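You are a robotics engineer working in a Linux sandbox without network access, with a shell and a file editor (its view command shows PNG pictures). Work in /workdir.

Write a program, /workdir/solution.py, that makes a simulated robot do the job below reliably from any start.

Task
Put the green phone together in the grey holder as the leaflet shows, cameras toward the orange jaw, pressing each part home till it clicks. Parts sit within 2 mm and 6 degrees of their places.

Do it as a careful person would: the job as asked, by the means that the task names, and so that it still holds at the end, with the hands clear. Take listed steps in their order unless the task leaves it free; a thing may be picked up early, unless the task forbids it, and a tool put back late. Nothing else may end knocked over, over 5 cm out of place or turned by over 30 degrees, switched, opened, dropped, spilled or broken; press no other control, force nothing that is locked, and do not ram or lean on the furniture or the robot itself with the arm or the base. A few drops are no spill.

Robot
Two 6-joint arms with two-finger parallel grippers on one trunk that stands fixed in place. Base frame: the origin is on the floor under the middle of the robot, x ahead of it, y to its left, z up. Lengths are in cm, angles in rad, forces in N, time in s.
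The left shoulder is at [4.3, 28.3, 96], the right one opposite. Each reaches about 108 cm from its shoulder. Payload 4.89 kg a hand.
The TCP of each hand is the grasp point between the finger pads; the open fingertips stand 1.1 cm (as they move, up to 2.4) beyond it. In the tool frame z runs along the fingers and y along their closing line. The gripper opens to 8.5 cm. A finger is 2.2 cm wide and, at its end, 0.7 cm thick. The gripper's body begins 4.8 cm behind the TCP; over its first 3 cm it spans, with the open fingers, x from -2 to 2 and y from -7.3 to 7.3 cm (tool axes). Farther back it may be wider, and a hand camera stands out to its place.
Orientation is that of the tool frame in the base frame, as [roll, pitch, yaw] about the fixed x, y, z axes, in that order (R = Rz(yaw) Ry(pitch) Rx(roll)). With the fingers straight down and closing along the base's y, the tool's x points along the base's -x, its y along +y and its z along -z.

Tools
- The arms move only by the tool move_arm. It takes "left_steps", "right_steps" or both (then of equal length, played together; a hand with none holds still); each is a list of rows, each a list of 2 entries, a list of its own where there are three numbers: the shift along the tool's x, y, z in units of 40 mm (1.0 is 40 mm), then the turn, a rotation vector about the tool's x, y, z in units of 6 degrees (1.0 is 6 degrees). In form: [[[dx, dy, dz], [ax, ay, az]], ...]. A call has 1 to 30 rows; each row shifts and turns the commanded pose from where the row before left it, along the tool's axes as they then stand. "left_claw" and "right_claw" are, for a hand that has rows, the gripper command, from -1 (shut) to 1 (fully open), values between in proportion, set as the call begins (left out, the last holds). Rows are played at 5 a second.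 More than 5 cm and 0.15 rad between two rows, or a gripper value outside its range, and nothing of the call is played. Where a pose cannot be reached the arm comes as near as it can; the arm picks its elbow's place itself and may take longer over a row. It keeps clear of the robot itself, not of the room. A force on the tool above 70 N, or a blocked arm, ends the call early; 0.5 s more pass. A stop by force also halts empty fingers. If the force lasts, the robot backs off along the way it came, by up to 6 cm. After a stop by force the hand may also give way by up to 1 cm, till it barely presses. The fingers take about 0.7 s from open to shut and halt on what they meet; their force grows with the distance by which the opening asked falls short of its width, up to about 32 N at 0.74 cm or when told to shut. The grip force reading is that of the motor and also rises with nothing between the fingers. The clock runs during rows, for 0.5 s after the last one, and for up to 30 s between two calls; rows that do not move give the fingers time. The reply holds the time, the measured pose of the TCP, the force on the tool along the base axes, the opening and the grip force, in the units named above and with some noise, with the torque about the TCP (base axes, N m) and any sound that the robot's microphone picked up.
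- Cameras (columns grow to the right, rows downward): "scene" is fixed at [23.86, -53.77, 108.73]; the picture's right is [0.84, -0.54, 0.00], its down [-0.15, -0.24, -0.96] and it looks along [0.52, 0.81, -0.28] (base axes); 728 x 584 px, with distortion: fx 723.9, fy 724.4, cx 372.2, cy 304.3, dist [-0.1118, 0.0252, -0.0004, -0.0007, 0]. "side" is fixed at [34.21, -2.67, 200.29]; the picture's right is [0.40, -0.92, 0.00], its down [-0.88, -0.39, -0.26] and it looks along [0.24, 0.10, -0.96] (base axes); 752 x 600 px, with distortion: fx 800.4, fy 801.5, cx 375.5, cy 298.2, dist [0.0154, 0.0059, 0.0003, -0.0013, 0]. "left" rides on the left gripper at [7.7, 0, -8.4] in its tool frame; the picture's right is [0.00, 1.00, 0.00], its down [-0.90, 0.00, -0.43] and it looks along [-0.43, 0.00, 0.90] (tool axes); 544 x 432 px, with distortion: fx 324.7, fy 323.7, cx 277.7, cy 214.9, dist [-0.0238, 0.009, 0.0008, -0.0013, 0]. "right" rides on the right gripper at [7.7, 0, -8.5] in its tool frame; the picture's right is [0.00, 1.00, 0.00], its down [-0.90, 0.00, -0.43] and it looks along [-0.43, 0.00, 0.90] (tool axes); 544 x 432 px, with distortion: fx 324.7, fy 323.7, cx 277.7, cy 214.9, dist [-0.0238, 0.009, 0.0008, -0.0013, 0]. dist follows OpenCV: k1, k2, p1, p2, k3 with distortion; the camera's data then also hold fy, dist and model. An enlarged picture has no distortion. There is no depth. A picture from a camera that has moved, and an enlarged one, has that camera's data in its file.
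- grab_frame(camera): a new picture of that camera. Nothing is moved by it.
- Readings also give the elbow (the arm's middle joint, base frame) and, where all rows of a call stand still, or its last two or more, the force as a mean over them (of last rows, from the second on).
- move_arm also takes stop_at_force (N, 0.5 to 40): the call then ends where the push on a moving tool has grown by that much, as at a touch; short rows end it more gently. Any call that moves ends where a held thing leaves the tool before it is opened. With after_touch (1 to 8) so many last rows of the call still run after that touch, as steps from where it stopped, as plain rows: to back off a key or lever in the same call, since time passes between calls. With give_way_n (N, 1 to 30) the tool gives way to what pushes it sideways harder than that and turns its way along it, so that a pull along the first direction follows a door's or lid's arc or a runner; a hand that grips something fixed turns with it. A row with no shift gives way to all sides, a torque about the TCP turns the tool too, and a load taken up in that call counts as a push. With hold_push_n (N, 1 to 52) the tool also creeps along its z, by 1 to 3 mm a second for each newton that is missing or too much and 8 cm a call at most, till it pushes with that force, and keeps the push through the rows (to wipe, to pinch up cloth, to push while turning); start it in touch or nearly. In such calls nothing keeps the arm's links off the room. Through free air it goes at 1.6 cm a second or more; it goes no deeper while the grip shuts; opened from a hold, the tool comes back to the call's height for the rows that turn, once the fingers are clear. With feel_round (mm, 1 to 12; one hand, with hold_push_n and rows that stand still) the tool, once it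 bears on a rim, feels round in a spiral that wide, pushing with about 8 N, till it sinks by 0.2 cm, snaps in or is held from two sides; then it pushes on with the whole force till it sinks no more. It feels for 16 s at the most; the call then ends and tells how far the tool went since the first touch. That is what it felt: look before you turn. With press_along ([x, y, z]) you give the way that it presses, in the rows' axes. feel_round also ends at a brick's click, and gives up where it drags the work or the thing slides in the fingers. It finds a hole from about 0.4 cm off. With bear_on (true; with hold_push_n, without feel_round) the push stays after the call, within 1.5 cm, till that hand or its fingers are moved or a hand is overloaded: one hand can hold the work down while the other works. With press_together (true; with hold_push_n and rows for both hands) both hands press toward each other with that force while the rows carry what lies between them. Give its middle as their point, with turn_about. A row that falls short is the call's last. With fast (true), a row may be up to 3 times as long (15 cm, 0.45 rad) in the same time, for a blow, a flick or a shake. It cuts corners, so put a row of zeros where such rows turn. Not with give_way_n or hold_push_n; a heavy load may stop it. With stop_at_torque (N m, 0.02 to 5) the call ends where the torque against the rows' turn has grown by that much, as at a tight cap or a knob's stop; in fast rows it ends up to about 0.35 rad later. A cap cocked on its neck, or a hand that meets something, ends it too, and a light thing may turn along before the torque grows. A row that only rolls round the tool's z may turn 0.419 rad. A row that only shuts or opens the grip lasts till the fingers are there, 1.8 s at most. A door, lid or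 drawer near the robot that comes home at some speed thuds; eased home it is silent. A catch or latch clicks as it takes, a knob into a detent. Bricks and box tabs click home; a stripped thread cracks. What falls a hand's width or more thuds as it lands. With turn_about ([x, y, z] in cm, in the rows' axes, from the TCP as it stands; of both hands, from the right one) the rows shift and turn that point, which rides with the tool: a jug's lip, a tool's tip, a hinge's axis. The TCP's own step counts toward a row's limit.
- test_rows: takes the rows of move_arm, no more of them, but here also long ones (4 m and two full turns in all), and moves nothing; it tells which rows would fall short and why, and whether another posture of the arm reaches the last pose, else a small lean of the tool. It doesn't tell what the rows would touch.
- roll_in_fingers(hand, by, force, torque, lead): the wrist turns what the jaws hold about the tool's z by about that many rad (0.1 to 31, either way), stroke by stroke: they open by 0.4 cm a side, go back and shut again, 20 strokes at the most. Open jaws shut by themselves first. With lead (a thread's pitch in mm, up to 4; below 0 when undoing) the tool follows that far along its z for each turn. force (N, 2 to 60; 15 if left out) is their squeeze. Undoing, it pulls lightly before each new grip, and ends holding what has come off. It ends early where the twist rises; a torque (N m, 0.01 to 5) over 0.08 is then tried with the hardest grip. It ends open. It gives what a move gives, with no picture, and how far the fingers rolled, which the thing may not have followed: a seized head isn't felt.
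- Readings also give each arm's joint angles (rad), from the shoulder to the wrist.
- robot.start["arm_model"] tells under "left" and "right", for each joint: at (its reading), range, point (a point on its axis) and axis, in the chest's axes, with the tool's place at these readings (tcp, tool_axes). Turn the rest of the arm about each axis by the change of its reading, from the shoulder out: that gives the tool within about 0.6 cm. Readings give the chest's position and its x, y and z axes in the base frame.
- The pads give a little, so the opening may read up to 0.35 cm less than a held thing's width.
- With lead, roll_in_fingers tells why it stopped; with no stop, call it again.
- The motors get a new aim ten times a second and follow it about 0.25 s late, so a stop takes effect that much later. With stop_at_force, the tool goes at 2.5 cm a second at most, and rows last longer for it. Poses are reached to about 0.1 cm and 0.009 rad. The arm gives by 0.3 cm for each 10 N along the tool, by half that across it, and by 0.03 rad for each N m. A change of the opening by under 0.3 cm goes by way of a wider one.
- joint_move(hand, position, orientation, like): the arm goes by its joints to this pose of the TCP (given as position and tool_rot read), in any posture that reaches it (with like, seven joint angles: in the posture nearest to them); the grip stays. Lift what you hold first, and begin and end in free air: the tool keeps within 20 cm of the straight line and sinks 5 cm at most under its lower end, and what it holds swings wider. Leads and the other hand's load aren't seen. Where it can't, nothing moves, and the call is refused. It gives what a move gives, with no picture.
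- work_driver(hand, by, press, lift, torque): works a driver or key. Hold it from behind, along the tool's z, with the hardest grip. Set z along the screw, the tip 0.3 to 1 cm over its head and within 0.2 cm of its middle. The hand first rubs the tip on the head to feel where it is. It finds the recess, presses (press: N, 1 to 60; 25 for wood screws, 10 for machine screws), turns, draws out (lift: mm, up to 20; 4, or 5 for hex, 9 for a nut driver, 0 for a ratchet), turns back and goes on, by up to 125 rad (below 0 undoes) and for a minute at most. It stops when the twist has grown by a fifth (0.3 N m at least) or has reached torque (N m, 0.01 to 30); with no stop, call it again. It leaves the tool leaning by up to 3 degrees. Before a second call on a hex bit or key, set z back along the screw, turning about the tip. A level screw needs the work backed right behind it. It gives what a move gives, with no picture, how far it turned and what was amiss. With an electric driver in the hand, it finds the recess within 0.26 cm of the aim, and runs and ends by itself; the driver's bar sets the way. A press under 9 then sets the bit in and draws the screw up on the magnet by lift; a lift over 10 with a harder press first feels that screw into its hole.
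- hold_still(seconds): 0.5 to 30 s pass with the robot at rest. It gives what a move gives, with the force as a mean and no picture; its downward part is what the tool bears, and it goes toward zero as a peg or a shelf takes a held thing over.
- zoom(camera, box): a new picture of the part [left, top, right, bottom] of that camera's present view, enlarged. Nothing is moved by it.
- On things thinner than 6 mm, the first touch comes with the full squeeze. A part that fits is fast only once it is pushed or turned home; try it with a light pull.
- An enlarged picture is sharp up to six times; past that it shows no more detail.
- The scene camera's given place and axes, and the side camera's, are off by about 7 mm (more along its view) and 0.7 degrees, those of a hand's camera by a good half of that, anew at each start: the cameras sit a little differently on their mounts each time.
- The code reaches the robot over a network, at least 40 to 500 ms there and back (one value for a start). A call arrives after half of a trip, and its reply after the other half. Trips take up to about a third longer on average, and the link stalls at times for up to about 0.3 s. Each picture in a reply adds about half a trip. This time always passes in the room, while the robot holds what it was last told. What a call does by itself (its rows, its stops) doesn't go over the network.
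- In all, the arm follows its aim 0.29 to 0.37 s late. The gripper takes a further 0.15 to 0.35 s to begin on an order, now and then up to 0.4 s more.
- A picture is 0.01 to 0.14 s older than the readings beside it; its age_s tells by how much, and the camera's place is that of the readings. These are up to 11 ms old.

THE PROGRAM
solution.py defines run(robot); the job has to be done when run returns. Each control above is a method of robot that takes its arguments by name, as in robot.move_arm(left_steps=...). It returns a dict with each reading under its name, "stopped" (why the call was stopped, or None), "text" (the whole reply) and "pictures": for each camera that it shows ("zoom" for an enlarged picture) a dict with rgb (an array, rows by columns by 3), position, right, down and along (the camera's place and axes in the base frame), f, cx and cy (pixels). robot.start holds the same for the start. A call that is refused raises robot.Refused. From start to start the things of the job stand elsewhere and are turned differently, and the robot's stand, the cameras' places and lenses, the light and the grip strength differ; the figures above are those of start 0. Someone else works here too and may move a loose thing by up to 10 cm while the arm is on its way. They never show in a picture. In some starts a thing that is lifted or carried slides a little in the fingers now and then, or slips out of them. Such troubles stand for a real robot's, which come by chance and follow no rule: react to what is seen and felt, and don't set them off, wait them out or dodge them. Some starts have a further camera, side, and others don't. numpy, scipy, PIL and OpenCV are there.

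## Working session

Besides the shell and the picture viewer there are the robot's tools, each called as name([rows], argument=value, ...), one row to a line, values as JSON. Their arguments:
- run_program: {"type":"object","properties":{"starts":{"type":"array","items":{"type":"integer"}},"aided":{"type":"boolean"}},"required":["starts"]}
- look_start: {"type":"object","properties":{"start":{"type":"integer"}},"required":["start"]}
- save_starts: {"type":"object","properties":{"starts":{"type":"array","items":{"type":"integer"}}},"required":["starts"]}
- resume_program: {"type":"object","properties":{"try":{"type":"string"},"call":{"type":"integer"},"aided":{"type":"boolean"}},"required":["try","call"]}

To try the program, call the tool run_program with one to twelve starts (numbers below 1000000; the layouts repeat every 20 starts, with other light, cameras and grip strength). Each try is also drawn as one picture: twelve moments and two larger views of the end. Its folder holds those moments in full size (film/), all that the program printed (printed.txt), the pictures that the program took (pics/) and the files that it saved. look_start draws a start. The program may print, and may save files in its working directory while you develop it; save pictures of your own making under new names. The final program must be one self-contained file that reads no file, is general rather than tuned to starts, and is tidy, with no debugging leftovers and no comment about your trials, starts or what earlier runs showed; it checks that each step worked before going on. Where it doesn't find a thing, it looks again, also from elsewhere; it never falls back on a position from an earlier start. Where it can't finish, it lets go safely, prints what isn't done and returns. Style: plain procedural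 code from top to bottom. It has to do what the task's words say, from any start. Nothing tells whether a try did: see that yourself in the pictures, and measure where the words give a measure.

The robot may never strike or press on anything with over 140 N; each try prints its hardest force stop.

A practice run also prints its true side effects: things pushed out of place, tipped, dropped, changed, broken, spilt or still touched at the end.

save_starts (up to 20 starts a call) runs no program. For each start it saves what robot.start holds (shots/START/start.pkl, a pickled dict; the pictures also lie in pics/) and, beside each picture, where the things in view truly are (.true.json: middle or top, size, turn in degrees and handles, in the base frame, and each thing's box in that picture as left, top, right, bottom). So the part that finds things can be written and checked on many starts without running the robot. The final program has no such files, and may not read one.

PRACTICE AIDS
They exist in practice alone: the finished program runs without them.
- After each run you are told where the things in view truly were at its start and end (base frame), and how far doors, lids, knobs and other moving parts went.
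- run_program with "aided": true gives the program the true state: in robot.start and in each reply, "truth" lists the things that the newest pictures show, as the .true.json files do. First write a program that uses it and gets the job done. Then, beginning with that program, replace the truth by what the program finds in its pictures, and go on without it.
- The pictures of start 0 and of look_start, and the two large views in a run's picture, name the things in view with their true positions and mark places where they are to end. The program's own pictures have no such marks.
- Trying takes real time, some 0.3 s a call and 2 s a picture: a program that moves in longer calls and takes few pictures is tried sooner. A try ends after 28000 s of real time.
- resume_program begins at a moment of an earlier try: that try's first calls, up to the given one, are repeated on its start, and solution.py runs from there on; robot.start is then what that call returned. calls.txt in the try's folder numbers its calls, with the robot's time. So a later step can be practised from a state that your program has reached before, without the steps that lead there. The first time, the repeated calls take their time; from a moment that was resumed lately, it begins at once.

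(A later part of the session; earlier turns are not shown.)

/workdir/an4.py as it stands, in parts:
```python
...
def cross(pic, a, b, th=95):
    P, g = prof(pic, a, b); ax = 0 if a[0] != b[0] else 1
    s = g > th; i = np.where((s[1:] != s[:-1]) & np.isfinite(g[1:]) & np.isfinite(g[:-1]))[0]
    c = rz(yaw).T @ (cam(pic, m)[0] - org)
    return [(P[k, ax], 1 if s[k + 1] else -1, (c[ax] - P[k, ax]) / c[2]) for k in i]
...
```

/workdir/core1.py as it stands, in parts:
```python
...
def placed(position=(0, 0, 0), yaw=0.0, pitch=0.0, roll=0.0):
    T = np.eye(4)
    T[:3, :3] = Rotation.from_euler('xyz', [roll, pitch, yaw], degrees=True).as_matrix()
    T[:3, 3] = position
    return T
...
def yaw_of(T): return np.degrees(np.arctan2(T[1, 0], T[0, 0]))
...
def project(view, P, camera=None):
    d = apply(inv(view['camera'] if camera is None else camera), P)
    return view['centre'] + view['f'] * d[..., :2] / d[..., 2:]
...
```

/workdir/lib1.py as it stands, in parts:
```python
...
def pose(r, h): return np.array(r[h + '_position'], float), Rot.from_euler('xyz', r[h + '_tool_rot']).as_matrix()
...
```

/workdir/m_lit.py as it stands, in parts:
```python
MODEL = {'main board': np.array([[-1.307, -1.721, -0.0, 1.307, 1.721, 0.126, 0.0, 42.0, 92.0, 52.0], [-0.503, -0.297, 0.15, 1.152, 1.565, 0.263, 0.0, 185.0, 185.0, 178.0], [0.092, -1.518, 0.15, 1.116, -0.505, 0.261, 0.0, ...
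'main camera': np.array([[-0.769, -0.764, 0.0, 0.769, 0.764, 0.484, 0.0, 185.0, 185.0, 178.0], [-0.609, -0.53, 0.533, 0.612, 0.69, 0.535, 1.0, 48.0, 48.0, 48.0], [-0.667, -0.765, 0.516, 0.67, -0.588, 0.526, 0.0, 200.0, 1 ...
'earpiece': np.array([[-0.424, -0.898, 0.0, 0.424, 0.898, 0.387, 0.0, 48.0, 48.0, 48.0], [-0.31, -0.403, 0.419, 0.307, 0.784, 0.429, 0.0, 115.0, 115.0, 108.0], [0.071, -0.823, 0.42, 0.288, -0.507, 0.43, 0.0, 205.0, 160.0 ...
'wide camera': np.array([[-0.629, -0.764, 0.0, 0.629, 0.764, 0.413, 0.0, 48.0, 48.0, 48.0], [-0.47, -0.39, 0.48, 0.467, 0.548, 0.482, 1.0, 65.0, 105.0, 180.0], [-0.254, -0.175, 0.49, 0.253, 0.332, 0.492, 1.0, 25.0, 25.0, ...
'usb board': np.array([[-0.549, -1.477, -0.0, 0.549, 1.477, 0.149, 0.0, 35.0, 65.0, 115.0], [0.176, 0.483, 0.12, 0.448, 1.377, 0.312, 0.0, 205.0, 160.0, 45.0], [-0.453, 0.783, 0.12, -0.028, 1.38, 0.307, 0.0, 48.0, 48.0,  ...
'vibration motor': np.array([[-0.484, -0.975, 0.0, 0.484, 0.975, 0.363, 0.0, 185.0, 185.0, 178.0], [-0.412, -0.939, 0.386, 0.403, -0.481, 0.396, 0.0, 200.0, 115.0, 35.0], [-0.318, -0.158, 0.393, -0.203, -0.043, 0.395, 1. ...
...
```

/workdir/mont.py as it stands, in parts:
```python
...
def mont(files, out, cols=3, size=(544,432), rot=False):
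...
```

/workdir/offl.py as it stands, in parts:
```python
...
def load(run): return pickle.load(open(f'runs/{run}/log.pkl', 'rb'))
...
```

```bash
cd /workdir; grep -l test_rows exp*.py; grep -h -i -A3 "test_rows\|fall short\|falls short" runs/*/printed.txt | cut -c1-300 | head -40; cat runs/016_start1/pics/067_zoom.json; head -5 runs/016_start1/calls.txt | cut -c1-300; cat offl.py; cat mont.py; cat gen_models.py
```

```text
{"position": [55.07, -13.54, 87.97], "right": [0.0362, 0.9993, -0.0017], "down": [0.9015, -0.0319, 0.4314], "along": [0.4311, -0.0172, -0.9021], "f": 1398.3, "cx": 257.3, "cy": 52.7, "age_s": 0.029}1 1.6 s move_arm
2 4.1 s move_arm
3 5.2 s move_arm
4 6.1 s move_arm
5 7.0 s move_arm
from core1 import *
from mont import mont
def load(run): return pickle.load(open(f'runs/{run}/log.pkl', 'rb'))
def adjust(views, solids, pose, mount, free_mount=True, model_sigma=0, reaches=(12, 6, 3, 2, 2), spacing=.15, others=[], tilt=0.0, free_f=False, verbose=True, fixed=None):
    """Bundle adjustment: pose, mount, per-view offsets, the model's numbers."""
    S0 = solids.copy(); solids = solids.copy(); nv = len(views); f0 = [v['f'] for v in views]
    nm = solids[:, :6].size if model_sigma else 0
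    x = np.zeros(6 + 7 + 3 * nv + nm)
    sig = np.r_[1, 1, 1, tilt + 1e-6, tilt + 1e-6, .2, np.full(3, .5 if free_mount else 1e-6), np.full(3, .01 if free_mount else 1e-7), .03 if free_f else 1e-7, np.full(3 * nv, .013), np.full(nm, model_sigma)]
    if nm and fixed is not None: sig[-nm:][fixed.ravel()] = 1e-5
    def unpack(x):
        S = S0.copy()
        if nm:
            D = x[-nm:].reshape(-1, 6).copy()
            rd = S0[:, 6] > 0; D[rd, 4] = D[rd, 1] + D[rd, 3] - D[rd, 0]
            flat = S0[:, 5] - S0[:, 2] < .051; D[flat, 2] = D[flat, 5]
            S[:, :6] += D
        return nudged(pose, x[:6]), [nudged(v['given'], mount[:6] + x[6:12] + np.r_[x[13 + 3 * i:16 + 3 * i], 0, 0, 0]) for i, v in enumerate(views)], S
    for it, reach in enumerate(reaches):
        T, cams, S = unpack(x)
        for v, c, f in zip(views, cams, f0): v['camera'] = c; v['f'] = f * (1 + x[12])
        ms = [match_edges(v, S, T, others, reach, spacing) for v in views]
        def res(y):
            T, cams, S = unpack(y * sig); out = []
            for v, c, m, f in zip(views, cams, ms, f0):
                if m is None: continue
                P = S[m['index'], :3] + m['frac'] * (S[m['index'], 3:6] - S[m['index'], :3]); v['f'] = f * (1 + y[12] * sig[12])
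                out.append(((project(v, apply(T, P), c) - m['at']) * m['normal']).sum(1))
            return np.concatenate(out)
        y = x / sig; k = max(.6, reach / 4)
        r = res(y); J = np.array([(res(y + 1e-3 * e) - r) / 1e-3 for e in np.eye(len(y))]).T
        act = np.ones(len(y), bool)
        if nm and it < 2: act[-nm:] = False
        d = np.zeros(len(y))
        for _ in range(12):
            w = 1 / (1 + ((r + J @ d) / k) ** 2) / (2 * k) ** 2
            A = J[:, act]
            d[act] = -np.linalg.solve(A.T @ (A * w[:, None]) + np.eye(act.sum()), A.T @ (w * r) + y[act])
        x = (y + d) * sig; r = res(y + d)
        if verbose: print(reach, len(r), sum(m['seen'] for m in ms if m), 'med', np.median(abs(r)).round(2), 'pose', unpack(x)[0][:3, 3], round(yaw_of(unpack(x)[0]), 2), 'mount', (mount[:6] + x[6:12]).round(4), 'f', x[12].round(4))
    T, cams, S = unpack(x)
    for v, c, f in zip(views, cams, f0): v['camera'] = c; v['f'] = f * (1 + x[12])
    ms = [match_edges(v, S, T, others, 3, spacing) for v in views]
    if verbose: print('view offsets rms', x[13:13 + 3 * nv].reshape(-1, 3).std(0))
    return T, mount[:6] + x[6:12], S, ms
def show(S):
    for s in S: print('  ', 'disc' if s[6] else 'box ', s[[0, 3, 1, 4, 2, 5]].round(3), s[7:].astype(int))
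import sys, cv2, numpy as np, glob
def mont(files, out, cols=3, size=(544,432), rot=False):
    ims=[]
    for f in files:
        im=cv2.imread(f) if isinstance(f,str) else f
        if rot: im=im[::-1,::-1]
        im=cv2.resize(im,size,interpolation=cv2.INTER_AREA if im.shape[1]>size[0] else cv2.INTER_CUBIC).copy()
        if isinstance(f,str): cv2.putText(im,f.split('/')[-1][:-4],(4,14),0,0.5,(0,0,255),1)
        ims.append(im)
    while len(ims)%cols: ims.append(np.zeros_like(ims[0]))
    cv2.imwrite(out,np.vstack([np.hstack(ims[i:i+cols]) for i in range(0,len(ims),cols)]))
if __name__=='__main__':
    mont(sys.argv[4:],sys.argv[1],int(sys.argv[2]),(int(sys.argv[3]),int(int(sys.argv[3])*432/544)))
import pickle, numpy as np
from models0 import M
P=pickle.load(open('my/parts_fit.pkl','rb')); mL,mR,S=pickle.load(open('my/cal1.pkl','rb'))
P['frame']=S; P['holder']=M['holder']
print('MODEL = {' + ',\n'.join('%r: np.array(%s)'%(k,np.round(v,3).tolist()) for k,v in P.items()) + '}')
print('MOUNT = dict(left=np.array(%s), right=np.array(%s))'%(np.round(mL,5).tolist(),np.round(mR,5).tolist()))
```

```bash
cd /workdir; cat exp2.py exp4.py | cut -c1-220; python - <<'E'
import pickle,json,glob
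s=pickle.load(open('shots/2/start.pkl','rb'))
print(s.keys()); print(s['arm_model']['right'])
for n in range(20):
    T={}
    for f in glob.glob(f'shots/{n}/pics/*.true.json'):
        j=json.load(open(f)); j=j if isinstance(j,list) else j.get('things',j)
        for t in j: T[t['name']]=t
    print(n,[ (k.split()[-1][:6],T[k].get('centre',T[k].get('top'))[:2],T[k].get('yaw')) for k in ('small parts mat','bare phone frame','slim battery','green back shell','usb board','green phone leaflet') if k in T])
E
```

```text
def run(robot):
    init(robot)
    T = {t['name']: t for t in robot.start['truth']}
    F = np.array(T['bare phone frame']['centre'])
    h = 'left'
    P = np.array([66., -4., 90])
    go(robot, 'right', [55, -40, 100], DOWN)
    go(robot, h, P, DOWN)
    for i in range(3): go(robot, h, P, DOWN, still=0)
    for d in ([0.03,0,0],[0.03,0,0],[0.03,0,0],[-0.03,0,0],[-0.03,0,0],[-0.03,0,0],[0,0.03,0],[0,0.03,0],[0,0.03,0],[0,-0.03,0],[0,-0.03,0],[0,-0.03,0],[0,0,-0.03],[0,0,-0.03],[0,0,-0.03],[0,0,0.03],[0,0,0.03],[0,0,-1],[
        P = P + d
        go(robot, h, P, DOWN)
    # views of the frame
    for yaw, pitch, roll in ((0,0,0),(0,25,0),(45,0,0),(85,0,0),(-45,0,0),(-85,0,0),(0,-20,0),(0,15,25),(0,15,-25)):
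        R = rz(yaw) @ ry(pitch) @ rx(roll) @ DOWN
        go(robot, h, aim(F, R, 21), R, still=3)
        for dx in (-4, 4): zoom_at(robot, h, F + [dx, 0, 0], 9, 'frame')
    H = np.array([68.3, -3.0, 76])
    for yaw, pitch, roll in ((0,0,0),(0,25,0),(60,0,0),(-60,0,0),(0,-20,0),(0,15,25),(0,15,-25)):
        R = rz(yaw) @ ry(pitch) @ rx(roll) @ DOWN
        go(robot, h, aim(H, R, 22), R, still=3)
        for dx in (-7, 7): zoom_at(robot, h, H + [dx, 0, 0], 11, 'holder')
    # fingertips on the table
    go(robot, h, [54, 5, 85], DOWN)
    for c in (1, 0.6, 0.3, 0, -0.3, -0.6, -0.8, -1):
        go(robot, h, [54, 5, 77.2], DOWN, claw=c, still=5)
        zoom_at(robot, h, [54, 5, 75.2], 12, 'fingers')
        r = go(robot, h, [54, 5, 74.5], DOWN, step=0.1, still=0, stop_at_force=3)
        r = robot.hold_still(seconds=0.5); print('   hold', c, r[h+'_opening'], r[h+'_position'], r[h+'_wrist_force'])
    print(r['text'])
    go(robot, h, [54, 5, 85], DOWN)
    dump()
def run(robot):
    init(robot)
    T = {t['name']: t for t in robot.start['truth']}
    F = np.array(T['bare phone frame']['centre'])
    go(robot, 'right', [50, -40, 100], DOWN)
    h = 'left'
    for n, size, offs, d in (('slim battery', 8, [0], 19), ('green back shell', 9, [-4, 4], 20)):
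        B = np.array(T[n]['centre'])
        for yaw, pitch, roll in ((0,0,0),(0,25,0),(70,0,0),(-70,0,0),(0,-20,0)):
            R = rz(yaw) @ ry(pitch) @ rx(roll) @ DOWN
            go(robot, h, aim(B, R, d + 2), R, still=3)
            for dx in offs: zoom_at(robot, h, B + [dx, 0, 0], size, n)
    go(robot, h, [55, 20, 100], DOWN)
    go(robot, h, [45, 42, 100], DOWN)
    h = 'right'
    go(robot, h, [62, -10, 95], DOWN)
    for yaw, pitch, roll in ((0,0,0),(0,25,0),(85,0,0),(-70,0,0),(0,-20,0),(0,15,25),(40,0,0)):
        R = rz(yaw) @ ry(pitch) @ rx(roll) @ DOWN
        go(robot, h, aim(F, R, 21), R, still=3)
        zoom_at(robot, h, F, 16, 'frame')
    H = np.array([70.03, -0.1, 76])
    for yaw, pitch, roll in ((0,0,0),(0,25,0),(85,0,0),(-70,0,0)):
        R = rz(yaw) @ ry(pitch) @ rx(roll) @ DOWN
        go(robot, h, aim(H, R, 22), R, still=3)
        zoom_at(robot, h, H, 22, 'holder')
    for yaw, pitch, roll in ((-85,0,0),(0,25,0),(0,-20,0),(85,0,0)):
        R = rz(yaw) @ ry(pitch) @ rx(roll) @ DOWN
        for n in ['main board', 'loudspeaker', 'main camera', 'vibration motor', 'usb board', 'earpiece', 'wide camera', 'board cover', 'port cover']:
            B = np.array(T[n]['centre'])
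            go(robot, h, aim(B, R, 18.5), R, still=2); zoom_at(robot, h, B, 4, n)
    dump()
dict_keys(['stopped', 'text', 'time', 'left_position', 'left_tool_rot', 'left_wrist_force', 'left_ft_torque', 'left_opening', 'left_grasp_force', 'left_joint angles', 'left_elbow', 'right_position', 'right_tool_rot', 'right_wrist_force', 'right_ft_torque', 'right_opening', 'right_grasp_force', 'right_joint angles', 'right_elbow', 'chest position', 'chest axes', 'pictures', 'arm_model'])
{'at': [-0.02688, 0.15848, 0.0, 1.59663, 1.7551, 1.57097, -0.02653], 'range': [[-2.96706, 2.96706], [-1.65806, 1.95477], [0.0, 0.0], [0.03491, 2.86234], [-1.15192, 4.76475], [-2.96706, 2.96706], [-3.05433, 3.05433]], 'point': [[6.0, -42.0, 0.0], [6.37, -28.21, 0.0], [6.37, -28.21, 0.0], [12.72, -41.48, 41.97], [51.25, -42.51, 34.78], [51.59, -29.82, 34.78], [61.58, -30.09, 24.78]], 'axis': [[0.0, 0.0, 1.0], [0.0268, 0.9996, 0.0], [0.0, 0.0, 0.0], [0.0268, 0.9996, 0.0], [-0.0268, -0.9996, 0.0], [-0.9996, 0.0268, 0.0001], [-0.0001, -0.0001, -1.0]], 'slides': [False, False, False, False, False, False, False], 'tcp': [61.58, -30.09, 10.58], 'tool_axes': [[-1.0, 0.0002, 0.0001], [0.0002, 1.0, -0.0001], [-0.0001, -0.0001, -1.0]]}
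0 [('mat', [65.2, -3.5], -95.0), ('frame', [70.7, 23.8], -90.0), ('batter', [78.1, 32.2], -90.0), ('shell', [56.2, 32.0], 174.0), ('board', [72.6, -9.5], -95.0), ('leafle', [92.2, 13.7], -89.0)]
1 [('mat', [65.9, -18.3], -92.0), ('frame', [68.1, 12.0], -90.0), ('batter', [75.4, 20.5], -90.0), ('shell', [62.4, 20.4], -90.0), ('board', [73.5, -24.0], -92.0), ('leafle', [90.8, 4.2], -86.0)]
2 [('mat', [77.4, -9.2], -94.0), ('frame', [77.2, 19.6], -102.0), ('batter', [86.2, 26.3], -102.0), ('shell', [73.5, 29.0], -102.0), ('board', [84.8, -15.1], -94.0)]
3 [('frame', [80.7, 10.9], -87.0), ('batter', [87.7, 19.7], -87.0), ('shell', [74.7, 19.0], -87.0), ('board', [89.0, -21.8], -95.0)]
4 [('mat', [68.9, -22.3], -101.0), ('frame', [70.5, 6.8], -90.0), ('batter', [77.9, 15.2], -90.0), ('shell', [57.1, 10.9], -158.0), ('board', [75.5, -29.1], -101.0)]
5 [('frame', [84.3, 5.4], -93.0), ('batter', [92.1, 13.5], -93.0), ('shell', [76.1, 19.8], -81.0), ('board', [91.9, -27.1], -97.0)]
6 [('mat', [79.8, -15.3], -77.0), ('frame', [79.7, 9.0], -88.0), ('batter', [86.8, 17.7], -88.0), ('shell', [65.4, 10.1], -177.0), ('board', [88.6, -18.8], -77.0)]
7 [('mat', [78.2, -13.6], -86.0), ('frame', [80.5, 11.8], -90.0), ('batter', [87.9, 20.2], -90.0), ('shell', [67.0, 12.1], -175.0), ('board', [86.3, -18.5], -86.0), ('leafle', [101.9, 0.0], -90.0)]
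8 [('mat', [78.4, -13.0], -92.0), ('frame', [77.8, 17.5], -84.0), ('batter', [84.4, 26.6], -84.0), ('shell', [71.4, 25.3], -84.0), ('board', [86.1, -18.6], -92.0)]
9 [('mat', [74.0, 1.1], -95.0), ('frame', [75.7, 27.7], -86.0), ('batter', [82.5, 36.5], -86.0), ('shell', [69.5, 35.6], -86.0), ('board', [81.3, -5.0], -95.0)]
10 [('mat', [71.6, -8.4], -94.0), ('frame', [72.4, 22.2], -92.0), ('batter', [80.0, 30.4], -92.0), ('shell', [67.0, 30.8], -92.0), ('board', [78.9, -14.3], -94.0)]
11 [('mat', [76.8, -2.1], -84.0), ('frame', [75.4, 27.6], -77.0), ('batter', [80.8, 37.4], -77.0), ('shell', [68.1, 34.6], -77.0), ('board', [85.1, -6.7], -84.0), ('leafle', [97.7, 14.0], -90.0)]
12 [('mat', [73.6, -7.7], -89.0), ('frame', [75.5, 21.8], -90.0), ('batter', [82.9, 30.2], -90.0), ('shell', [59.5, 25.8], -180.0), ('board', [81.6, -12.9], -89.0)]
13 [('mat', [65.7, -9.1], -90.0), ('frame', [67.0, 21.9], -85.0), ('batter', [73.6, 30.9], -85.0), ('shell', [60.7, 29.7], -85.0), ('board', [73.5, -14.5], -90.0), ('leafle', [90.1, 5.7], -88.0)]
14 [('mat', [80.3, -19.2], -100.0), ('frame', [82.6, 6.5], -84.0), ('batter', [89.2, 15.6], -84.0), ('shell', [76.2, 14.3], -84.0), ('board', [87.0, -25.9], -100.0)]
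15 [('mat', [80.5, -19.4], -90.0), ('frame', [80.6, 11.0], -89.0), ('batter', [87.9, 19.5], -89.0), ('shell', [66.5, 13.5], -178.0), ('board', [88.2, -24.8], -90.0), ('leafle', [102.5, -3.5], -90.0)]
16 [('mat', [84.2, -21.1], -88.0), ('frame', [89.6, 5.1], -94.0), ('batter', [97.6, 13.0], -94.0), ('shell', [84.6, 13.9], -94.0), ('board', [92.2, -26.2], -88.0)]
17 [('mat', [80.4, -12.4], -79.0), ('frame', [85.5, 16.8], -90.0), ('batter', [92.9, 25.2], -90.0), ('shell', [70.5, 20.2], -171.0), ('board', [89.0, -16.2], -79.0)]
18 [('mat', [70.4, 1.2], -92.0), ('frame', [73.5, 28.0], -77.0), ('batter', [78.8, 37.8], -77.0), ('shell', [66.1, 34.8], -77.0), ('board', [78.1, -4.4], -92.0), ('leafle', [96.6, 13.4], -93.0)]
19 [('mat', [81.1, -7.4], -83.0), ('frame', [85.5, 21.8], -90.0), ('batter', [92.9, 30.2], -90.0), ('shell', [72.3, 18.6], -8.0), ('board', [89.5, -11.9], -83.0)]
```

```bash
cd /workdir; cat > reach.py <<'E'
import pickle,json,glob,numpy as np
from scipy.spatial.transform import Rotation as Ro
np.set_printoptions(suppress=True,precision=2,linewidth=200)
for n in range(20):
    s=pickle.load(open(f'shots/{n}/start.pkl','rb'))
    T={}
    for f in glob.glob(f'shots/{n}/pics/*.true.json'):
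        j=json.load(open(f)); j=j if isinstance(j,list) else j.get('things',j)
        for t in j: T[t['name']]=t
    c=np.array(s['chest position']); A=np.array(s['chest axes'])
    out=[]
    for side,names in (('right',['usb board','main camera']),('left',['bare phone frame','slim battery'])):
        m=s['arm_model'][side]; p=np.array(m['point']); base=c+p[0]@A
        l1=np.linalg.norm((p[3]-p[1])-((p[3]-p[1])@m['axis'][1])*np.array(m['axis'][1])); l2=np.linalg.norm((p[4]-p[3])-((p[4]-p[3])@m['axis'][1])*np.array(m['axis'][1]))
        out+=[(k[:8],round(float(np.linalg.norm(np.array(T[k]['centre'][:2])-base[:2])),1)) for k in names if k in T]
        if side=='right':
            b=T['main camera']['centre']; f=T['bare phone frame']['centre']
            H=np.array([(b[0]-4+f[0])/2, (b[1]+f[1])/2])
            out+=[('holder~',H.round(0),round(float(np.linalg.norm(H+[5.8,1.8]-base[:2])),1))]
        else: out+=[('Lholder',round(float(np.linalg.norm(H-base[:2])),1))]
    print(n,c,np.degrees(np.arctan2(A[0,1],A[0,0])).round(2),base,round(l1,1),round(l2,1),out)
E
python reach.py
```

```text
0 [ 0.02  0.01 96.  ] -0.01 [ 6.03 42.01 96.  ] 42.5 39.2 [('usb boar', 74.1), ('main cam', 80.0), ('holder~', array([70., 12.]), 89.7), ('bare pho', 67.2), ('slim bat', 72.7), ('Lholder', 70.5)]
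1 [-0.   -0.01 96.  ] -0.01 [ 6.01 41.99 96.  ] 42.5 39.2 [('usb boar', 69.9), ('main cam', 73.7), ('holder~', array([69., -1.]), 81.2), ('bare pho', 69.0), ('slim bat', 72.6), ('Lholder', 76.1)]
2 [-0.    0.02 95.98] -0.01 [ 6.01 42.02 95.98] 42.5 39.2 [('usb boar', 83.3), ('main cam', 88.0), ('holder~', array([79.,  8.]), 94.4), ('bare pho', 74.6), ('slim bat', 81.7), ('Lholder', 81.1)]
3 [-0.01  0.01 96.01] -0.01 [ 6.   42.01 96.01] 42.5 39.2 [('usb boar', 85.4), ('main cam', 89.5), ('holder~', array([83., -0.]), 93.9), ('bare pho', 80.9), ('slim bat', 84.7), ('Lholder', 88.1)]
4 [ 0.02 -0.01 96.01] -0.01 [ 6.03 41.99 96.01] 42.5 39.2 [('usb boar', 70.7), ('main cam', 75.2), ('holder~', array([72., -6.]), 81.2), ('bare pho', 73.4), ('slim bat', 76.7), ('Lholder', 81.5)]
5 [-0.02  0.01 96.02] 0.0 [ 5.98 42.01 96.02] 42.5 39.2 [('usb boar', 87.2), ('main cam', 90.7), ('holder~', array([87., -6.]), 94.6), ('bare pho', 86.5), ('slim bat', 90.7), ('Lholder', 93.7)]
6 [ 0.01  0.01 96.02] 0.0 [ 6.01 42.01 96.02] 42.5 39.2 [('usb boar', 85.8), ('main cam', 87.0), ('holder~', array([81.,  0.]), 92.0), ('bare pho', 80.7), ('slim bat', 84.4), ('Lholder', 85.8)]
7 [-0.01 -0.02 96.  ] 0.0 [ 5.99 41.98 96.  ] 42.5 39.2 [('usb boar', 83.7), ('main cam', 86.6), ('holder~', array([81.,  2.]), 92.9), ('bare pho', 80.4), ('slim bat', 84.8), ('Lholder', 85.1)]
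8 [ 0.   -0.01 96.  ] -0.01 [ 6.01 41.99 96.  ] 42.5 39.2 [('usb boar', 83.5), ('main cam', 87.3), ('holder~', array([80.,  5.]), 93.5), ('bare pho', 75.9), ('slim bat', 79.9), ('Lholder', 82.9)]
9 [ 0.    0.   95.99] 0.0 [ 6.   42.   95.99] 42.5 39.2 [('usb boar', 83.9), ('main cam', 89.8), ('holder~', array([77., 17.]), 97.7), ('bare pho', 71.2), ('slim bat', 76.7), ('Lholder', 75.3)]
10 [-0.01  0.01 95.99] -0.01 [ 6.   42.01 95.99] 42.5 39.2 [('usb boar', 78.0), ('main cam', 83.0), ('holder~', array([74.,  9.]), 90.9), ('bare pho', 69.3), ('slim bat', 74.9), ('Lholder', 75.5)]
11 [ 0.   -0.   95.99] -0.01 [ 6.01 42.   95.99] 42.5 39.2 [('usb boar', 86.6), ('main cam', 90.5), ('holder~', array([78., 16.]), 97.7), ('bare pho', 70.9), ('slim bat', 74.9), ('Lholder', 76.4)]
12 [ 0.01 -0.02 95.98] -0.01 [ 6.02 41.98 95.98] 42.5 39.2 [('usb boar', 81.0), ('main cam', 85.1), ('holder~', array([76., 10.]), 93.1), ('bare pho', 72.4), ('slim bat', 77.8), ('Lholder', 77.4)]
13 [ 0.01  0.   96.  ] -0.01 [ 6.02 42.   96.  ] 42.5 39.2 [('usb boar', 72.9), ('main cam', 77.5), ('holder~', array([68.,  9.]), 86.1), ('bare pho', 64.2), ('slim bat', 68.5), ('Lholder', 70.4)]
14 [-0.01  0.03 96.02] -0.01 [ 6.   42.03 96.02] 42.5 39.2 [('usb boar', 82.6), ('main cam', 87.1), ('holder~', array([84., -4.]), 92.4), ('bare pho', 84.4), ('slim bat', 87.3), ('Lholder', 90.7)]
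15 [ 0.01 -0.01 95.99] 0.0 [ 6.01 41.99 95.99] 42.5 39.2 [('usb boar', 84.0), ('main cam', 86.9), ('holder~', array([82., -2.]), 92.4), ('bare pho', 80.8), ('slim bat', 84.9), ('Lholder', 88.0)]
16 [ 0.    0.02 96.  ] -0.01 [ 6.01 42.02 96.  ] 42.5 39.2 [('usb boar', 87.6), ('main cam', 89.8), ('holder~', array([89., -5.]), 96.5), ('bare pho', 91.4), ('slim bat', 96.1), ('Lholder', 95.2)]
17 [ 0.03  0.02 96.  ] -0.01 [ 6.04 42.02 96.  ] 42.5 39.2 [('usb boar', 86.9), ('main cam', 88.8), ('holder~', array([84.,  6.]), 97.5), ('bare pho', 83.4), ('slim bat', 88.5), ('Lholder', 86.4)]
18 [ 0.01 -0.   96.01] -0.01 [ 6.02 42.   96.01] 42.5 39.2 [('usb boar', 81.3), ('main cam', 87.0), ('holder~', array([74., 17.]), 95.6), ('bare pho', 68.9), ('slim bat', 72.9), ('Lholder', 72.4)]
19 [ 0.01  0.   95.99] -0.01 [ 6.02 42.   95.99] 42.5 39.2 [('usb boar', 88.8), ('main cam', 91.7), ('holder~', array([85., 10.]), 100.4), ('bare pho', 82.0), ('slim bat', 87.7), ('Lholder', 85.0)]
```

```bash
cd /workdir; cat > find1.py <<'E'
from core1 import *
exec(open('m_lit.py').read())
import json,glob,time
from scipy import fft
def features(rgb):
    im = np.log(cv2.GaussianBlur(rgb.astype(np.float32), (0, 0), .8) + 25)
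    gx, gy = cv2.Sobel(im, -1, 1, 0) / 8, cv2.Sobel(im, -1, 0, 1) / 8
    size = np.sqrt((gx**2 + gy**2).sum(2, keepdims=True) + .06**2)
    return gx / size, gy / size
def sketch(solids, pose, slant, scale, n):
    im = np.zeros((n*3, n*3, 3), np.uint8); mask = np.zeros((n*3, n*3), np.uint8)
    top = solids[:, 5].max()
    for s in solids[np.argsort(solids[:, 5], kind='stable')]:
        if s[6]:
            a = np.linspace(0, 2*np.pi, 20); ring = (s[:2] + s[3:5]) / 2 + np.c_[np.cos(a), np.sin(a)] * (s[3] - s[0]) / 2
        else: ring = s[[[0, 1], [3, 1], [3, 4], [0, 4]]]
        ring = ring @ pose[:2, :2].T
        low, high = (np.int32(16 * (3 * scale * (ring + slant * (z - top))[:, ::-1] + 1.5 * n - .5)) for z in (s[2], s[5]))
        hull = cv2.convexHull(np.r_[low, high])
        cv2.fillConvexPoly(im, hull, (.7 * s[7:]).tolist(), shift=4); cv2.fillConvexPoly(mask, hull, 255, shift=4)
        cv2.fillConvexPoly(im, high, s[7:].tolist(), shift=4)
    return cv2.resize(im, (n, n), interpolation=cv2.INTER_AREA), cv2.resize(mask, (n, n), interpolation=cv2.INTER_AREA).astype(np.float32) / 255
def candidates(view, solids, centre, half, scale, yaws, count=5):
    top = solids[:, 5].max()
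    g = np.arange(-half, half, 1 / scale)
    X, Y = np.meshgrid(centre[0] + g, centre[1] + g, indexing='ij')
    q = project(view, np.stack([X, Y, np.full_like(X, centre[2] + top)], -1)).astype(np.float32)
    ray = np.array(centre) - view['camera'][:3, 3]
    k = view['f'] / np.linalg.norm(ray) / scale
    flat = cv2.remap(cv2.GaussianBlur(view['rgb'], (0, 0), max(.3, .4 * k)), q[..., 0], q[..., 1], cv2.INTER_LINEAR, borderMode=cv2.BORDER_REPLICATE)
    gx, gy = features(flat)
    F = np.dstack([gx, gy, (gx**2 - gy**2).sum(2), (2 * gx * gy).sum(2), (gx**2 + gy**2).sum(2)])
    N = fft.next_fast_len(len(g)); FF = fft.rfft2(F, (N, N), axes=(0, 1))
    n = int(2 * scale * (np.hypot(*solids[0, 3:5]) + top) + 6) | 1
    best = np.full((N, N), -9.); arg = np.zeros((N, N))
    for yaw in yaws:
        im, mask = sketch(solids, placed(yaw=yaw), ray[:2] / -ray[2], scale, n)
        tx, ty = features(im); inner = cv2.erode(mask, np.ones((3, 3)))[..., None] ** 4
        mx, my = (cv2.Sobel(cv2.GaussianBlur(mask, (0, 0), .8), -1, *d) / 8 for d in ((1, 0), (0, 1)))
        m = np.hypot(mx, my)
        rim = np.dstack([mx**2 - my**2, 2 * mx * my]) / (m[..., None] + 1e-6) / m.sum()
        e = ((tx**2 + ty**2) * inner).sum()
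        calm = inner[..., 0] * (1 - cv2.dilate((tx**2 + ty**2).sum(2), np.ones((3, 3)))) ** 2
        T = np.dstack([.6 * tx * inner / e, .6 * ty * inner / e, .4 * rim, -.3 * calm / (calm.sum() + 10)]).astype(np.float32)
        score = fft.irfft2((FF * fft.rfft2(T, (N, N), axes=(0, 1)).conj()).sum(2), (N, N))
        arg[score > best] = yaw; best = np.maximum(best, score)
    best, arg = (np.roll(a, (n // 2, n // 2), (0, 1))[:len(g), :len(g)] for a in (best, arg))
    peaks = np.argwhere((best == cv2.dilate(best, np.ones((7, 7)))))
    peaks = peaks[np.argsort(-best[tuple(peaks.T)])[:count]]
    return [(best[i, j], placed([X[i, j], Y[i, j], centre[2]], arg[i, j])) for i, j in peaks], flat
def start_view(s, cam):
    p = s['pictures'][cam]; C = np.eye(4); C[:3, :3] = np.c_[p['right'], p['down'], p['along']]; C[:3, 3] = p['position']
    return dict(rgb=p['rgb'], camera=C, f=p['f'], centre=np.array([p['cx'], p['cy']]))
if __name__ == '__main__':
    ims = []
    for n in range(20):
        s = pickle.load(open(f'shots/{n}/start.pkl', 'rb')); t = time.time()
        for cam in ('left', 'right', 'side'):
            if cam not in s['pictures']: continue
            c, flat = candidates(start_view(s, cam), MODEL['holder'], [78, 0, 74], 30, 4, range(0, 360, 6), 3)
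            print(n, cam, [(round(a, 2), T[:2, 3].tolist(), round(yaw_of(T))) for a, T in c])
        print(time.time() - t)
E
python find1.py 2>&1 | sed 's/np.float64//g'
```

```text
0 left [((0.36), [70.25, 10.75], 0), ((0.23), [60.25, -13.25], 90), ((0.22), [60.25, -17.75], 90)]
0 right [((0.28), [69.75, 9.75], 0), ((0.27), [79.75, 6.5], -138), ((0.22), [67.25, 9.75], 180)]
0 side [((0.59), [70.75, 10.5], 0), ((0.24), [72.75, 10.5], 180), ((0.23), [67.0, 10.5], 180)]
3.52323579788208
1 left [((0.45), [70.0, -0.25], 0), ((0.27), [72.5, -19.25], 90), ((0.26), [72.5, -27.0], 90)]
1 right [((0.27), [95.25, 23.25], -90), ((0.25), [87.0, -22.75], 180), ((0.23), [95.25, 13.5], -90)]
1 side [((0.61), [70.25, -0.25], 0), ((0.26), [72.0, -0.25], 180), ((0.25), [67.25, -0.25], 180)]
3.100353717803955
2 left [((0.32), [79.75, 5.0], 0), ((0.29), [80.5, -1.5], 144), ((0.2), [82.75, -3.0], -36)]
2 right [((0.52), [80.5, 5.25], 0), ((0.23), [84.75, 5.25], 180), ((0.22), [91.75, 23.75], -90)]
2 side [((0.56), [80.0, 5.5], 0), ((0.24), [82.0, 5.5], 180), ((0.23), [80.0, 3.75], -6)]
3.2882330417633057
3 left [((0.45), [80.0, -0.25], 0), ((0.27), [79.75, -13.0], 90), ((0.24), [79.75, -10.5], -90)]
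3 right [((0.41), [79.25, -1.0], 0), ((0.24), [84.0, 16.75], -90), ((0.23), [83.0, -13.0], -144)]
3 side [((0.54), [80.5, 0.0], 0), ((0.24), [80.5, 2.25], 0), ((0.23), [83.25, 27.5], 180)]
3.5139658451080322
4 left [((0.36), [69.25, -4.25], 0), ((0.26), [84.25, -10.25], 144), ((0.22), [81.75, -8.5], -36)]
4 right [((0.28), [70.0, -5.75], 0), ((0.22), [88.0, 24.75], -90), ((0.21), [88.0, 12.75], 90)]
4 side [((0.58), [70.25, -5.25], 0), ((0.24), [72.0, -5.25], 180), ((0.21), [66.75, -5.25], 180)]
3.4987032413482666
5 left [((0.43), [84.5, -5.25], 0), ((0.22), [87.25, -5.0], -174), ((0.22), [79.0, -10.5], 138)]
5 right [((0.26), [85.25, -5.75], 0), ((0.23), [83.0, 12.25], -90), ((0.21), [83.0, 23.0], -90)]
5 side [((0.57), [84.5, -5.25], 0), ((0.2), [86.25, -5.25], 180), ((0.17), [80.75, -5.25], 180)]
3.542363166809082
6 left [((0.56), [80.25, -0.5], 0), ((0.25), [84.5, -0.25], 180), ((0.22), [92.5, -13.5], 144)]
6 right [((0.22), [70.5, 23.0], -90), ((0.2), [101.5, 23.0], -90), ((0.19), [92.0, 23.0], -90)]
6 side [((0.59), [79.5, 0.0], 0), ((0.27), [81.5, 0.0], 180), ((0.23), [76.0, 0.0], 180)]
3.6270124912261963
7 left [((0.44), [80.0, -0.5], 0), ((0.24), [91.25, -6.25], 144), ((0.18), [95.0, -9.0], -30)]
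7 right [((0.23), [87.25, 23.25], -90), ((0.22), [80.0, 0.5], 0), ((0.21), [76.5, -10.0], -138)]
7 side [((0.57), [79.25, 0.25], 0), ((0.24), [81.0, 0.25], 180), ((0.23), [76.0, 0.25], 180)]
3.328526735305786
8 left [((0.3), [79.75, 4.75], 0), ((0.21), [84.5, 1.75], -36), ((0.18), [87.0, 0.0], -36)]
8 right [((0.36), [80.0, 4.25], 0), ((0.27), [80.0, 9.5], -90), ((0.26), [80.0, 12.75], -90)]
8 side [((0.55), [80.25, 4.75], 0), ((0.22), [82.25, 4.75], 180), ((0.19), [76.75, 4.75], 180)]
3.3773484230041504
9 left [((0.31), [74.5, 15.0], 0), ((0.27), [79.75, 2.5], -36), ((0.25), [77.25, 4.25], 144)]
9 right [((0.5), [75.5, 15.25], 0), ((0.21), [86.0, 6.5], -144), ((0.2), [92.5, 10.5], 24)]
9 side [((0.53), [75.0, 15.0], 0), ((0.23), [76.75, 15.0], 180), ((0.21), [71.25, 15.0], 180)]
3.438447952270508
10 left [((0.25), [77.75, 3.25], -36), ((0.25), [74.75, 10.0], 0), ((0.23), [75.5, 5.0], -36)]
10 right [((0.32), [75.0, 9.5], 0), ((0.24), [75.5, 14.75], -90), ((0.23), [75.75, 18.0], -90)]
10 side [((0.6), [75.0, 10.75], 0), ((0.25), [77.0, 10.75], 180), ((0.22), [71.5, 10.75], 180)]
3.484684467315674
11 left [((0.33), [75.25, 14.75], 0), ((0.19), [94.5, 5.75], -36), ((0.19), [55.75, -22.25], 90)]
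11 right [((0.37), [75.0, 14.0], 0), ((0.24), [84.0, 1.75], 36), ((0.22), [80.25, -19.25], -6)]
11 side [((0.5), [75.5, 14.75], 0), ((0.17), [54.75, -4.75], -90), ((0.16), [72.0, 14.75], 180)]
3.887409210205078
12 left [((0.28), [75.0, 10.0], 0), ((0.22), [85.5, 2.25], 144), ((0.2), [84.25, -23.75], -90)]
12 right [((0.26), [93.5, 22.5], 90), ((0.25), [93.5, 12.0], 90), ((0.24), [71.75, 23.25], -90)]
12 side [((0.52), [75.5, 10.5], 0), ((0.2), [75.5, 13.25], 0), ((0.2), [77.25, 10.5], 180)]
4.102652549743652
13 left [((0.35), [69.25, 10.0], 0), ((0.24), [75.5, -24.0], 90), ((0.22), [72.0, 10.0], 180)]
13 right [((0.23), [79.5, -4.75], -138), ((0.23), [85.75, -13.75], 180), ((0.2), [81.25, -3.25], 42)]
13 side [((0.55), [70.0, 10.5], 0), ((0.23), [70.0, 12.75], 0), ((0.22), [72.25, 10.5], 180)]
4.199477672576904
14 left [((0.24), [70.5, -24.5], -90), ((0.22), [83.0, -4.75], 144), ((0.22), [70.5, -22.5], 90)]
14 right [((0.28), [84.25, -6.0], -6), ((0.17), [94.25, -23.0], -90), ((0.16), [86.25, -6.25], 168)]
14 side [((0.58), [85.25, -4.25], 0), ((0.23), [82.25, -4.25], 180), ((0.2), [80.0, 8.25], -174)]
4.2663655281066895
15 left [((0.49), [80.25, -1.0], 0), ((0.26), [82.0, -1.0], 180), ((0.24), [100.75, -10.0], 138)]
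15 right [((0.28), [79.75, -0.25], 0), ((0.22), [87.0, 22.75], -90), ((0.21), [87.0, 24.75], 90)]
15 side [((0.61), [80.5, 0.5], 0), ((0.3), [80.5, 2.75], 0), ((0.3), [82.25, 0.25], 180)]
3.8299906253814697
16 left [((0.38), [90.0, -5.0], 0), ((0.24), [94.75, -11.0], 144), ((0.21), [89.75, -6.5], -12)]
16 right [((0.26), [92.5, 11.75], -90), ((0.26), [92.5, 23.25], 90), ((0.22), [92.5, 14.5], -90)]
16 side [((0.6), [90.0, -5.0], 0), ((0.28), [91.75, -5.0], 180), ((0.23), [86.5, -5.0], 180)]
3.937739372253418
17 left [((0.26), [97.25, -23.0], 90), ((0.26), [82.75, -23.25], -90), ((0.25), [97.25, -19.75], 90)]
17 right [((0.24), [80.0, -5.0], -138), ((0.23), [78.0, -6.5], 36), ((0.22), [84.25, 4.5], 6)]
17 side [((0.6), [85.5, 5.0], 0), ((0.24), [87.25, 5.0], 180), ((0.22), [81.75, 5.0], 180)]
4.324231147766113
18 left [((0.33), [75.25, 14.5], 0), ((0.22), [84.25, -21.75], 90), ((0.2), [84.25, -25.75], 90)]
18 right [((0.38), [75.0, 15.0], 0), ((0.27), [85.5, 4.25], -144), ((0.24), [83.0, 2.5], -144)]
18 side [((0.52), [73.5, 13.75], 0), ((0.21), [75.5, 13.75], 180), ((0.19), [70.0, 13.75], 180)]
4.049568176269531
19 left [((0.34), [84.5, 9.5], 0), ((0.21), [79.75, -1.25], -30), ((0.21), [84.75, 11.5], 0)]
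19 right [((0.32), [84.75, 9.0], 0), ((0.22), [89.0, 22.0], -90), ((0.21), [89.0, 25.0], 90)]
19 side [((0.55), [84.5, 10.0], 0), ((0.31), [84.5, 12.5], 0), ((0.23), [86.25, 10.0], 180)]
4.048621416091919
```

```bash
cd /workdir; cat > reach2.py <<'E'
import pickle,json,glob,numpy as np
from core1 import placed
np.set_printoptions(suppress=True,precision=2,linewidth=200)
HOLD={0:(70,10),1:(70,0),2:(80,5),3:(80,0),4:(70,-5),5:(85,-5),6:(80,0),7:(80,0),8:(80,5),9:(75,15),10:(75,10),11:(75,15),12:(75,10),13:(70,10),14:(85,-5),15:(80,0),16:(90,-5),17:(85,5),18:(75,15),19:(85,10)}
POCK={'bare phone frame':(0,0),'main board':(3.818,-.878),'earpiece':(5.767,-.063),'main camera':(5.427,1.82),'wide camera':(3.82,1.82),'usb board':(-5.642,1.11),'vibration motor':(-4.39,1.61),'loudspeaker':(-5.05,-1.587),'slim battery':(-.7,0),'board cover':(3.818,-.878),'port cover':(-5.642,1.11),'green back shell':(0,0)}
DOWN=np.diag([-1.,1,-1,1])
def stretch(side,tool):
    W=tool[:3,3]-24.2*tool[:3,2]-[6,42*side,96]
    az=np.arctan2(W[1],W[0])+side*np.arcsin(12.7/np.hypot(*W[:2]))
    n=np.array([-np.sin(az),np.cos(az),0]); link=np.cross(tool[:3,2],n); link/=np.linalg.norm(link)
    return np.linalg.norm(W-n*(W@n)-10*link)
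def things(n):
    T={}
    for f in glob.glob(f'shots/{n}/pics/*.true.json'):
        j=json.load(open(f)); j=j if isinstance(j,list) else j.get('things',j)
        for t in j: T[t['name']]=t
    return T
if __name__=='__main__':
  s=pickle.load(open('shots/2/start.pkl','rb'))
  for side,k in((1,'left'),(-1,'right')):
    q=s[k+'_joint angles'][3]; print(stretch(side,placed(s[k+'_position'])@DOWN),np.sqrt(42.5**2+39.2**2+2*42.5*39.2*np.cos(q)))
  print([k[-9:] for k in POCK])
  for n in range(20):
    T=things(n); out=[]
    for k,p in POCK.items():
        if k not in T: out.append('   ?     '); continue
        need=[]
        for side in(1,-1):
            A=placed([*T[k]['centre'][:2],77.5],T[k]['yaw']+90 if abs(T[k]['yaw']+90)<30 else 0); B=placed([*(np.array(HOLD[n])+p),78.5])
            for lean in range(0,61,1):
                if all(stretch(side,X@placed(pitch=-lean)@DOWN)<80.6 for X in (A,B)): break
            need.append(lean)
        out.append('%2d%s(%2d)  '%(min(need),'LR'[need[1]<=need[0]],max(need)))
    print('%2d'%n,''.join(out))
E
python reach2.py
```

```text
50.97946701650215 50.81936775714566
57.193105349216694 57.05777205830787
['one frame', 'ain board', 'earpiece', 'in camera', 'de camera', 'usb board', 'ion motor', 'udspeaker', 'm battery', 'ard cover', 'ort cover', 'ack shell']
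 0  0L( 4)   0R( 0)   0R( 0)   0R( 0)   0R( 0)   0R( 0)   0R( 0)   0R( 0)   0L(60)   0R( 0)   0R( 0)   0R( 0)  
 1  0R( 0)   0R( 0)   0R( 0)   0R( 0)   0R( 0)   0R(11)   0R( 0)   0R( 0)   0L( 7)   0R( 0)   0R( 0)   0R( 0)  
 2  0L(12)   0R( 0)   4R( 5)   3L( 6)   0L( 2)   0R(18)   0R(10)   0R( 0)   0L(60)   0R( 0)   0R( 0)   0L(45)  
 3  0L( 1)   0R( 0)   0R(31)   0R(25)   0R(19)   0R(60)   0R(37)   0R(10)   0L(45)   0R(10)   0R( 0)   0L( 2)  
 4  0R( 0)   0R( 0)   0R(12)   0R( 7)   0R( 3)   0R(27)   0R(16)   0R( 0)   0L( 2)   0R( 0)   0R( 0)   0R( 0)  
 5  1R( 2)   0R(13)   4R(60)   5R(60)   1R(47)   0R(60)   0R(60)   0R(29)   1L(60)   0R(30)   0R( 8)   2L( 7)  
 6  0R( 0)   0R( 0)   0R(43)   0R(13)   0R(15)   0R(60)   0R(31)   0R( 0)   0L(32)   0R(13)   0R( 0)   0R( 0)  
 7  0L( 2)   0R( 0)   0R(19)   0R( 9)   0R( 6)   0R(38)   0R(20)   0R( 0)   0L(60)   0R( 0)   0R( 0)   0R( 0)  
 8  0L( 6)   0R( 0)   4R(16)   6R(10)   2R( 6)   0R(32)   0R(19)   0R( 0)   0L(60)   0R( 0)   0R( 0)   0L( 8)  
 9  0L(27)   0L( 3)   0L( 9)   0L(12)   0L( 8)   0R( 0)   0R( 0)   0R( 0)   0L(60)   0L( 3)   0R( 0)   0L(45)  
10  0L( 4)   0R( 0)   0R( 0)   0L( 2)   0R( 0)   0R( 3)   0R( 0)   0R( 0)   0L(60)   0R( 0)   0R( 0)   0L(15)  
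11  0L(22)   0L( 3)   0L( 9)   0L(12)   0L( 8)   0R( 5)   0R( 0)   0R( 0)   0L(60)   0L( 3)   0R( 0)   0L(25)  
12  0L(10)   0R( 0)   0R( 0)   0L( 2)   0R( 0)   0R( 7)   0R( 0)   0R( 0)   0L(60)   0R( 0)   0R( 0)   0R( 0)  
13  0R( 0)   0R( 0)   0R( 0)   0R( 0)   0R( 0)   0R( 0)   0R( 0)   0R( 0)   0L(32)   0R( 0)   0R( 0)   0R( 0)  
14  0R( 2)   0R(13)   4R(34)   5R(30)   1R(22)   0R(60)   0R(44)   0R(14)   1L(33)   0R(13)   0R( 0)   0R( 2)  
15  0L( 1)   0R( 0)   0R(60)   0R(28)   0R(25)   0R(60)   0R(60)   0R(13)   0L(52)   0R(18)   0R( 0)   0R( 0)  
16 14R(15)  10R(27)  16R(60)  18R(60)  13R(60)   0R(60)   0R(60)   0R(28)  13L(60)  10R(42)   0R(11)  15L(17)  
17  0L(26)   0L(10)  17R(27)  10L(19)  10L(14)   0R(60)   0R(24)   0R( 0)   0L(60)   6L(10)   0R( 0)   0L( 2)  
18  0L(18)   0L( 3)   0L( 9)   0L(12)   0L( 8)   0R( 0)   0R( 0)   0R( 0)   0L(60)   0L( 3)   0R( 0)   0L(21)  
19  0L(60)   0L(19)  14L(26)   5L(29)   2L(24)   0R(30)   2R(15)   0R( 0)   0L(60)   0L(19)   0R( 0)   0L(10)  
```

```bash
cd /workdir; python - <<'E'
from offl import *
L=load('005_start1'); print([(i,l['tag']) for i,l in enumerate(L)])
H=[l for l in L if l['tag']=='holder']
mont([l['pic']['rgb'][:,:,::-1] for l in H[:12]],'my/t.png',3)
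E
```

```text
[(0, 'frame'), (1, 'frame'), (2, 'frame'), (3, 'frame'), (4, 'frame'), (5, 'frame'), (6, 'frame'), (7, 'frame'), (8, 'frame'), (9, 'frame'), (10, 'frame'), (11, 'frame'), (12, 'frame'), (13, 'frame'), (14, 'frame'), (15, 'frame'), (16, 'frame'), (17, 'frame'), (18, 'holder'), (19, 'holder'), (20, 'holder'), (21, 'holder'), (22, 'holder'), (23, 'holder'), (24, 'holder'), (25, 'holder'), (26, 'holder'), (27, 'holder'), (28, 'holder'), (29, 'holder'), (30, 'holder'), (31, 'holder'), (32, 'fingers'), (33, 'fingers'), (34, 'fingers'), (35, 'fingers'), (36, 'fingers'), (37, 'fingers'), (38, 'fingers'), (39, 'fingers')]
```

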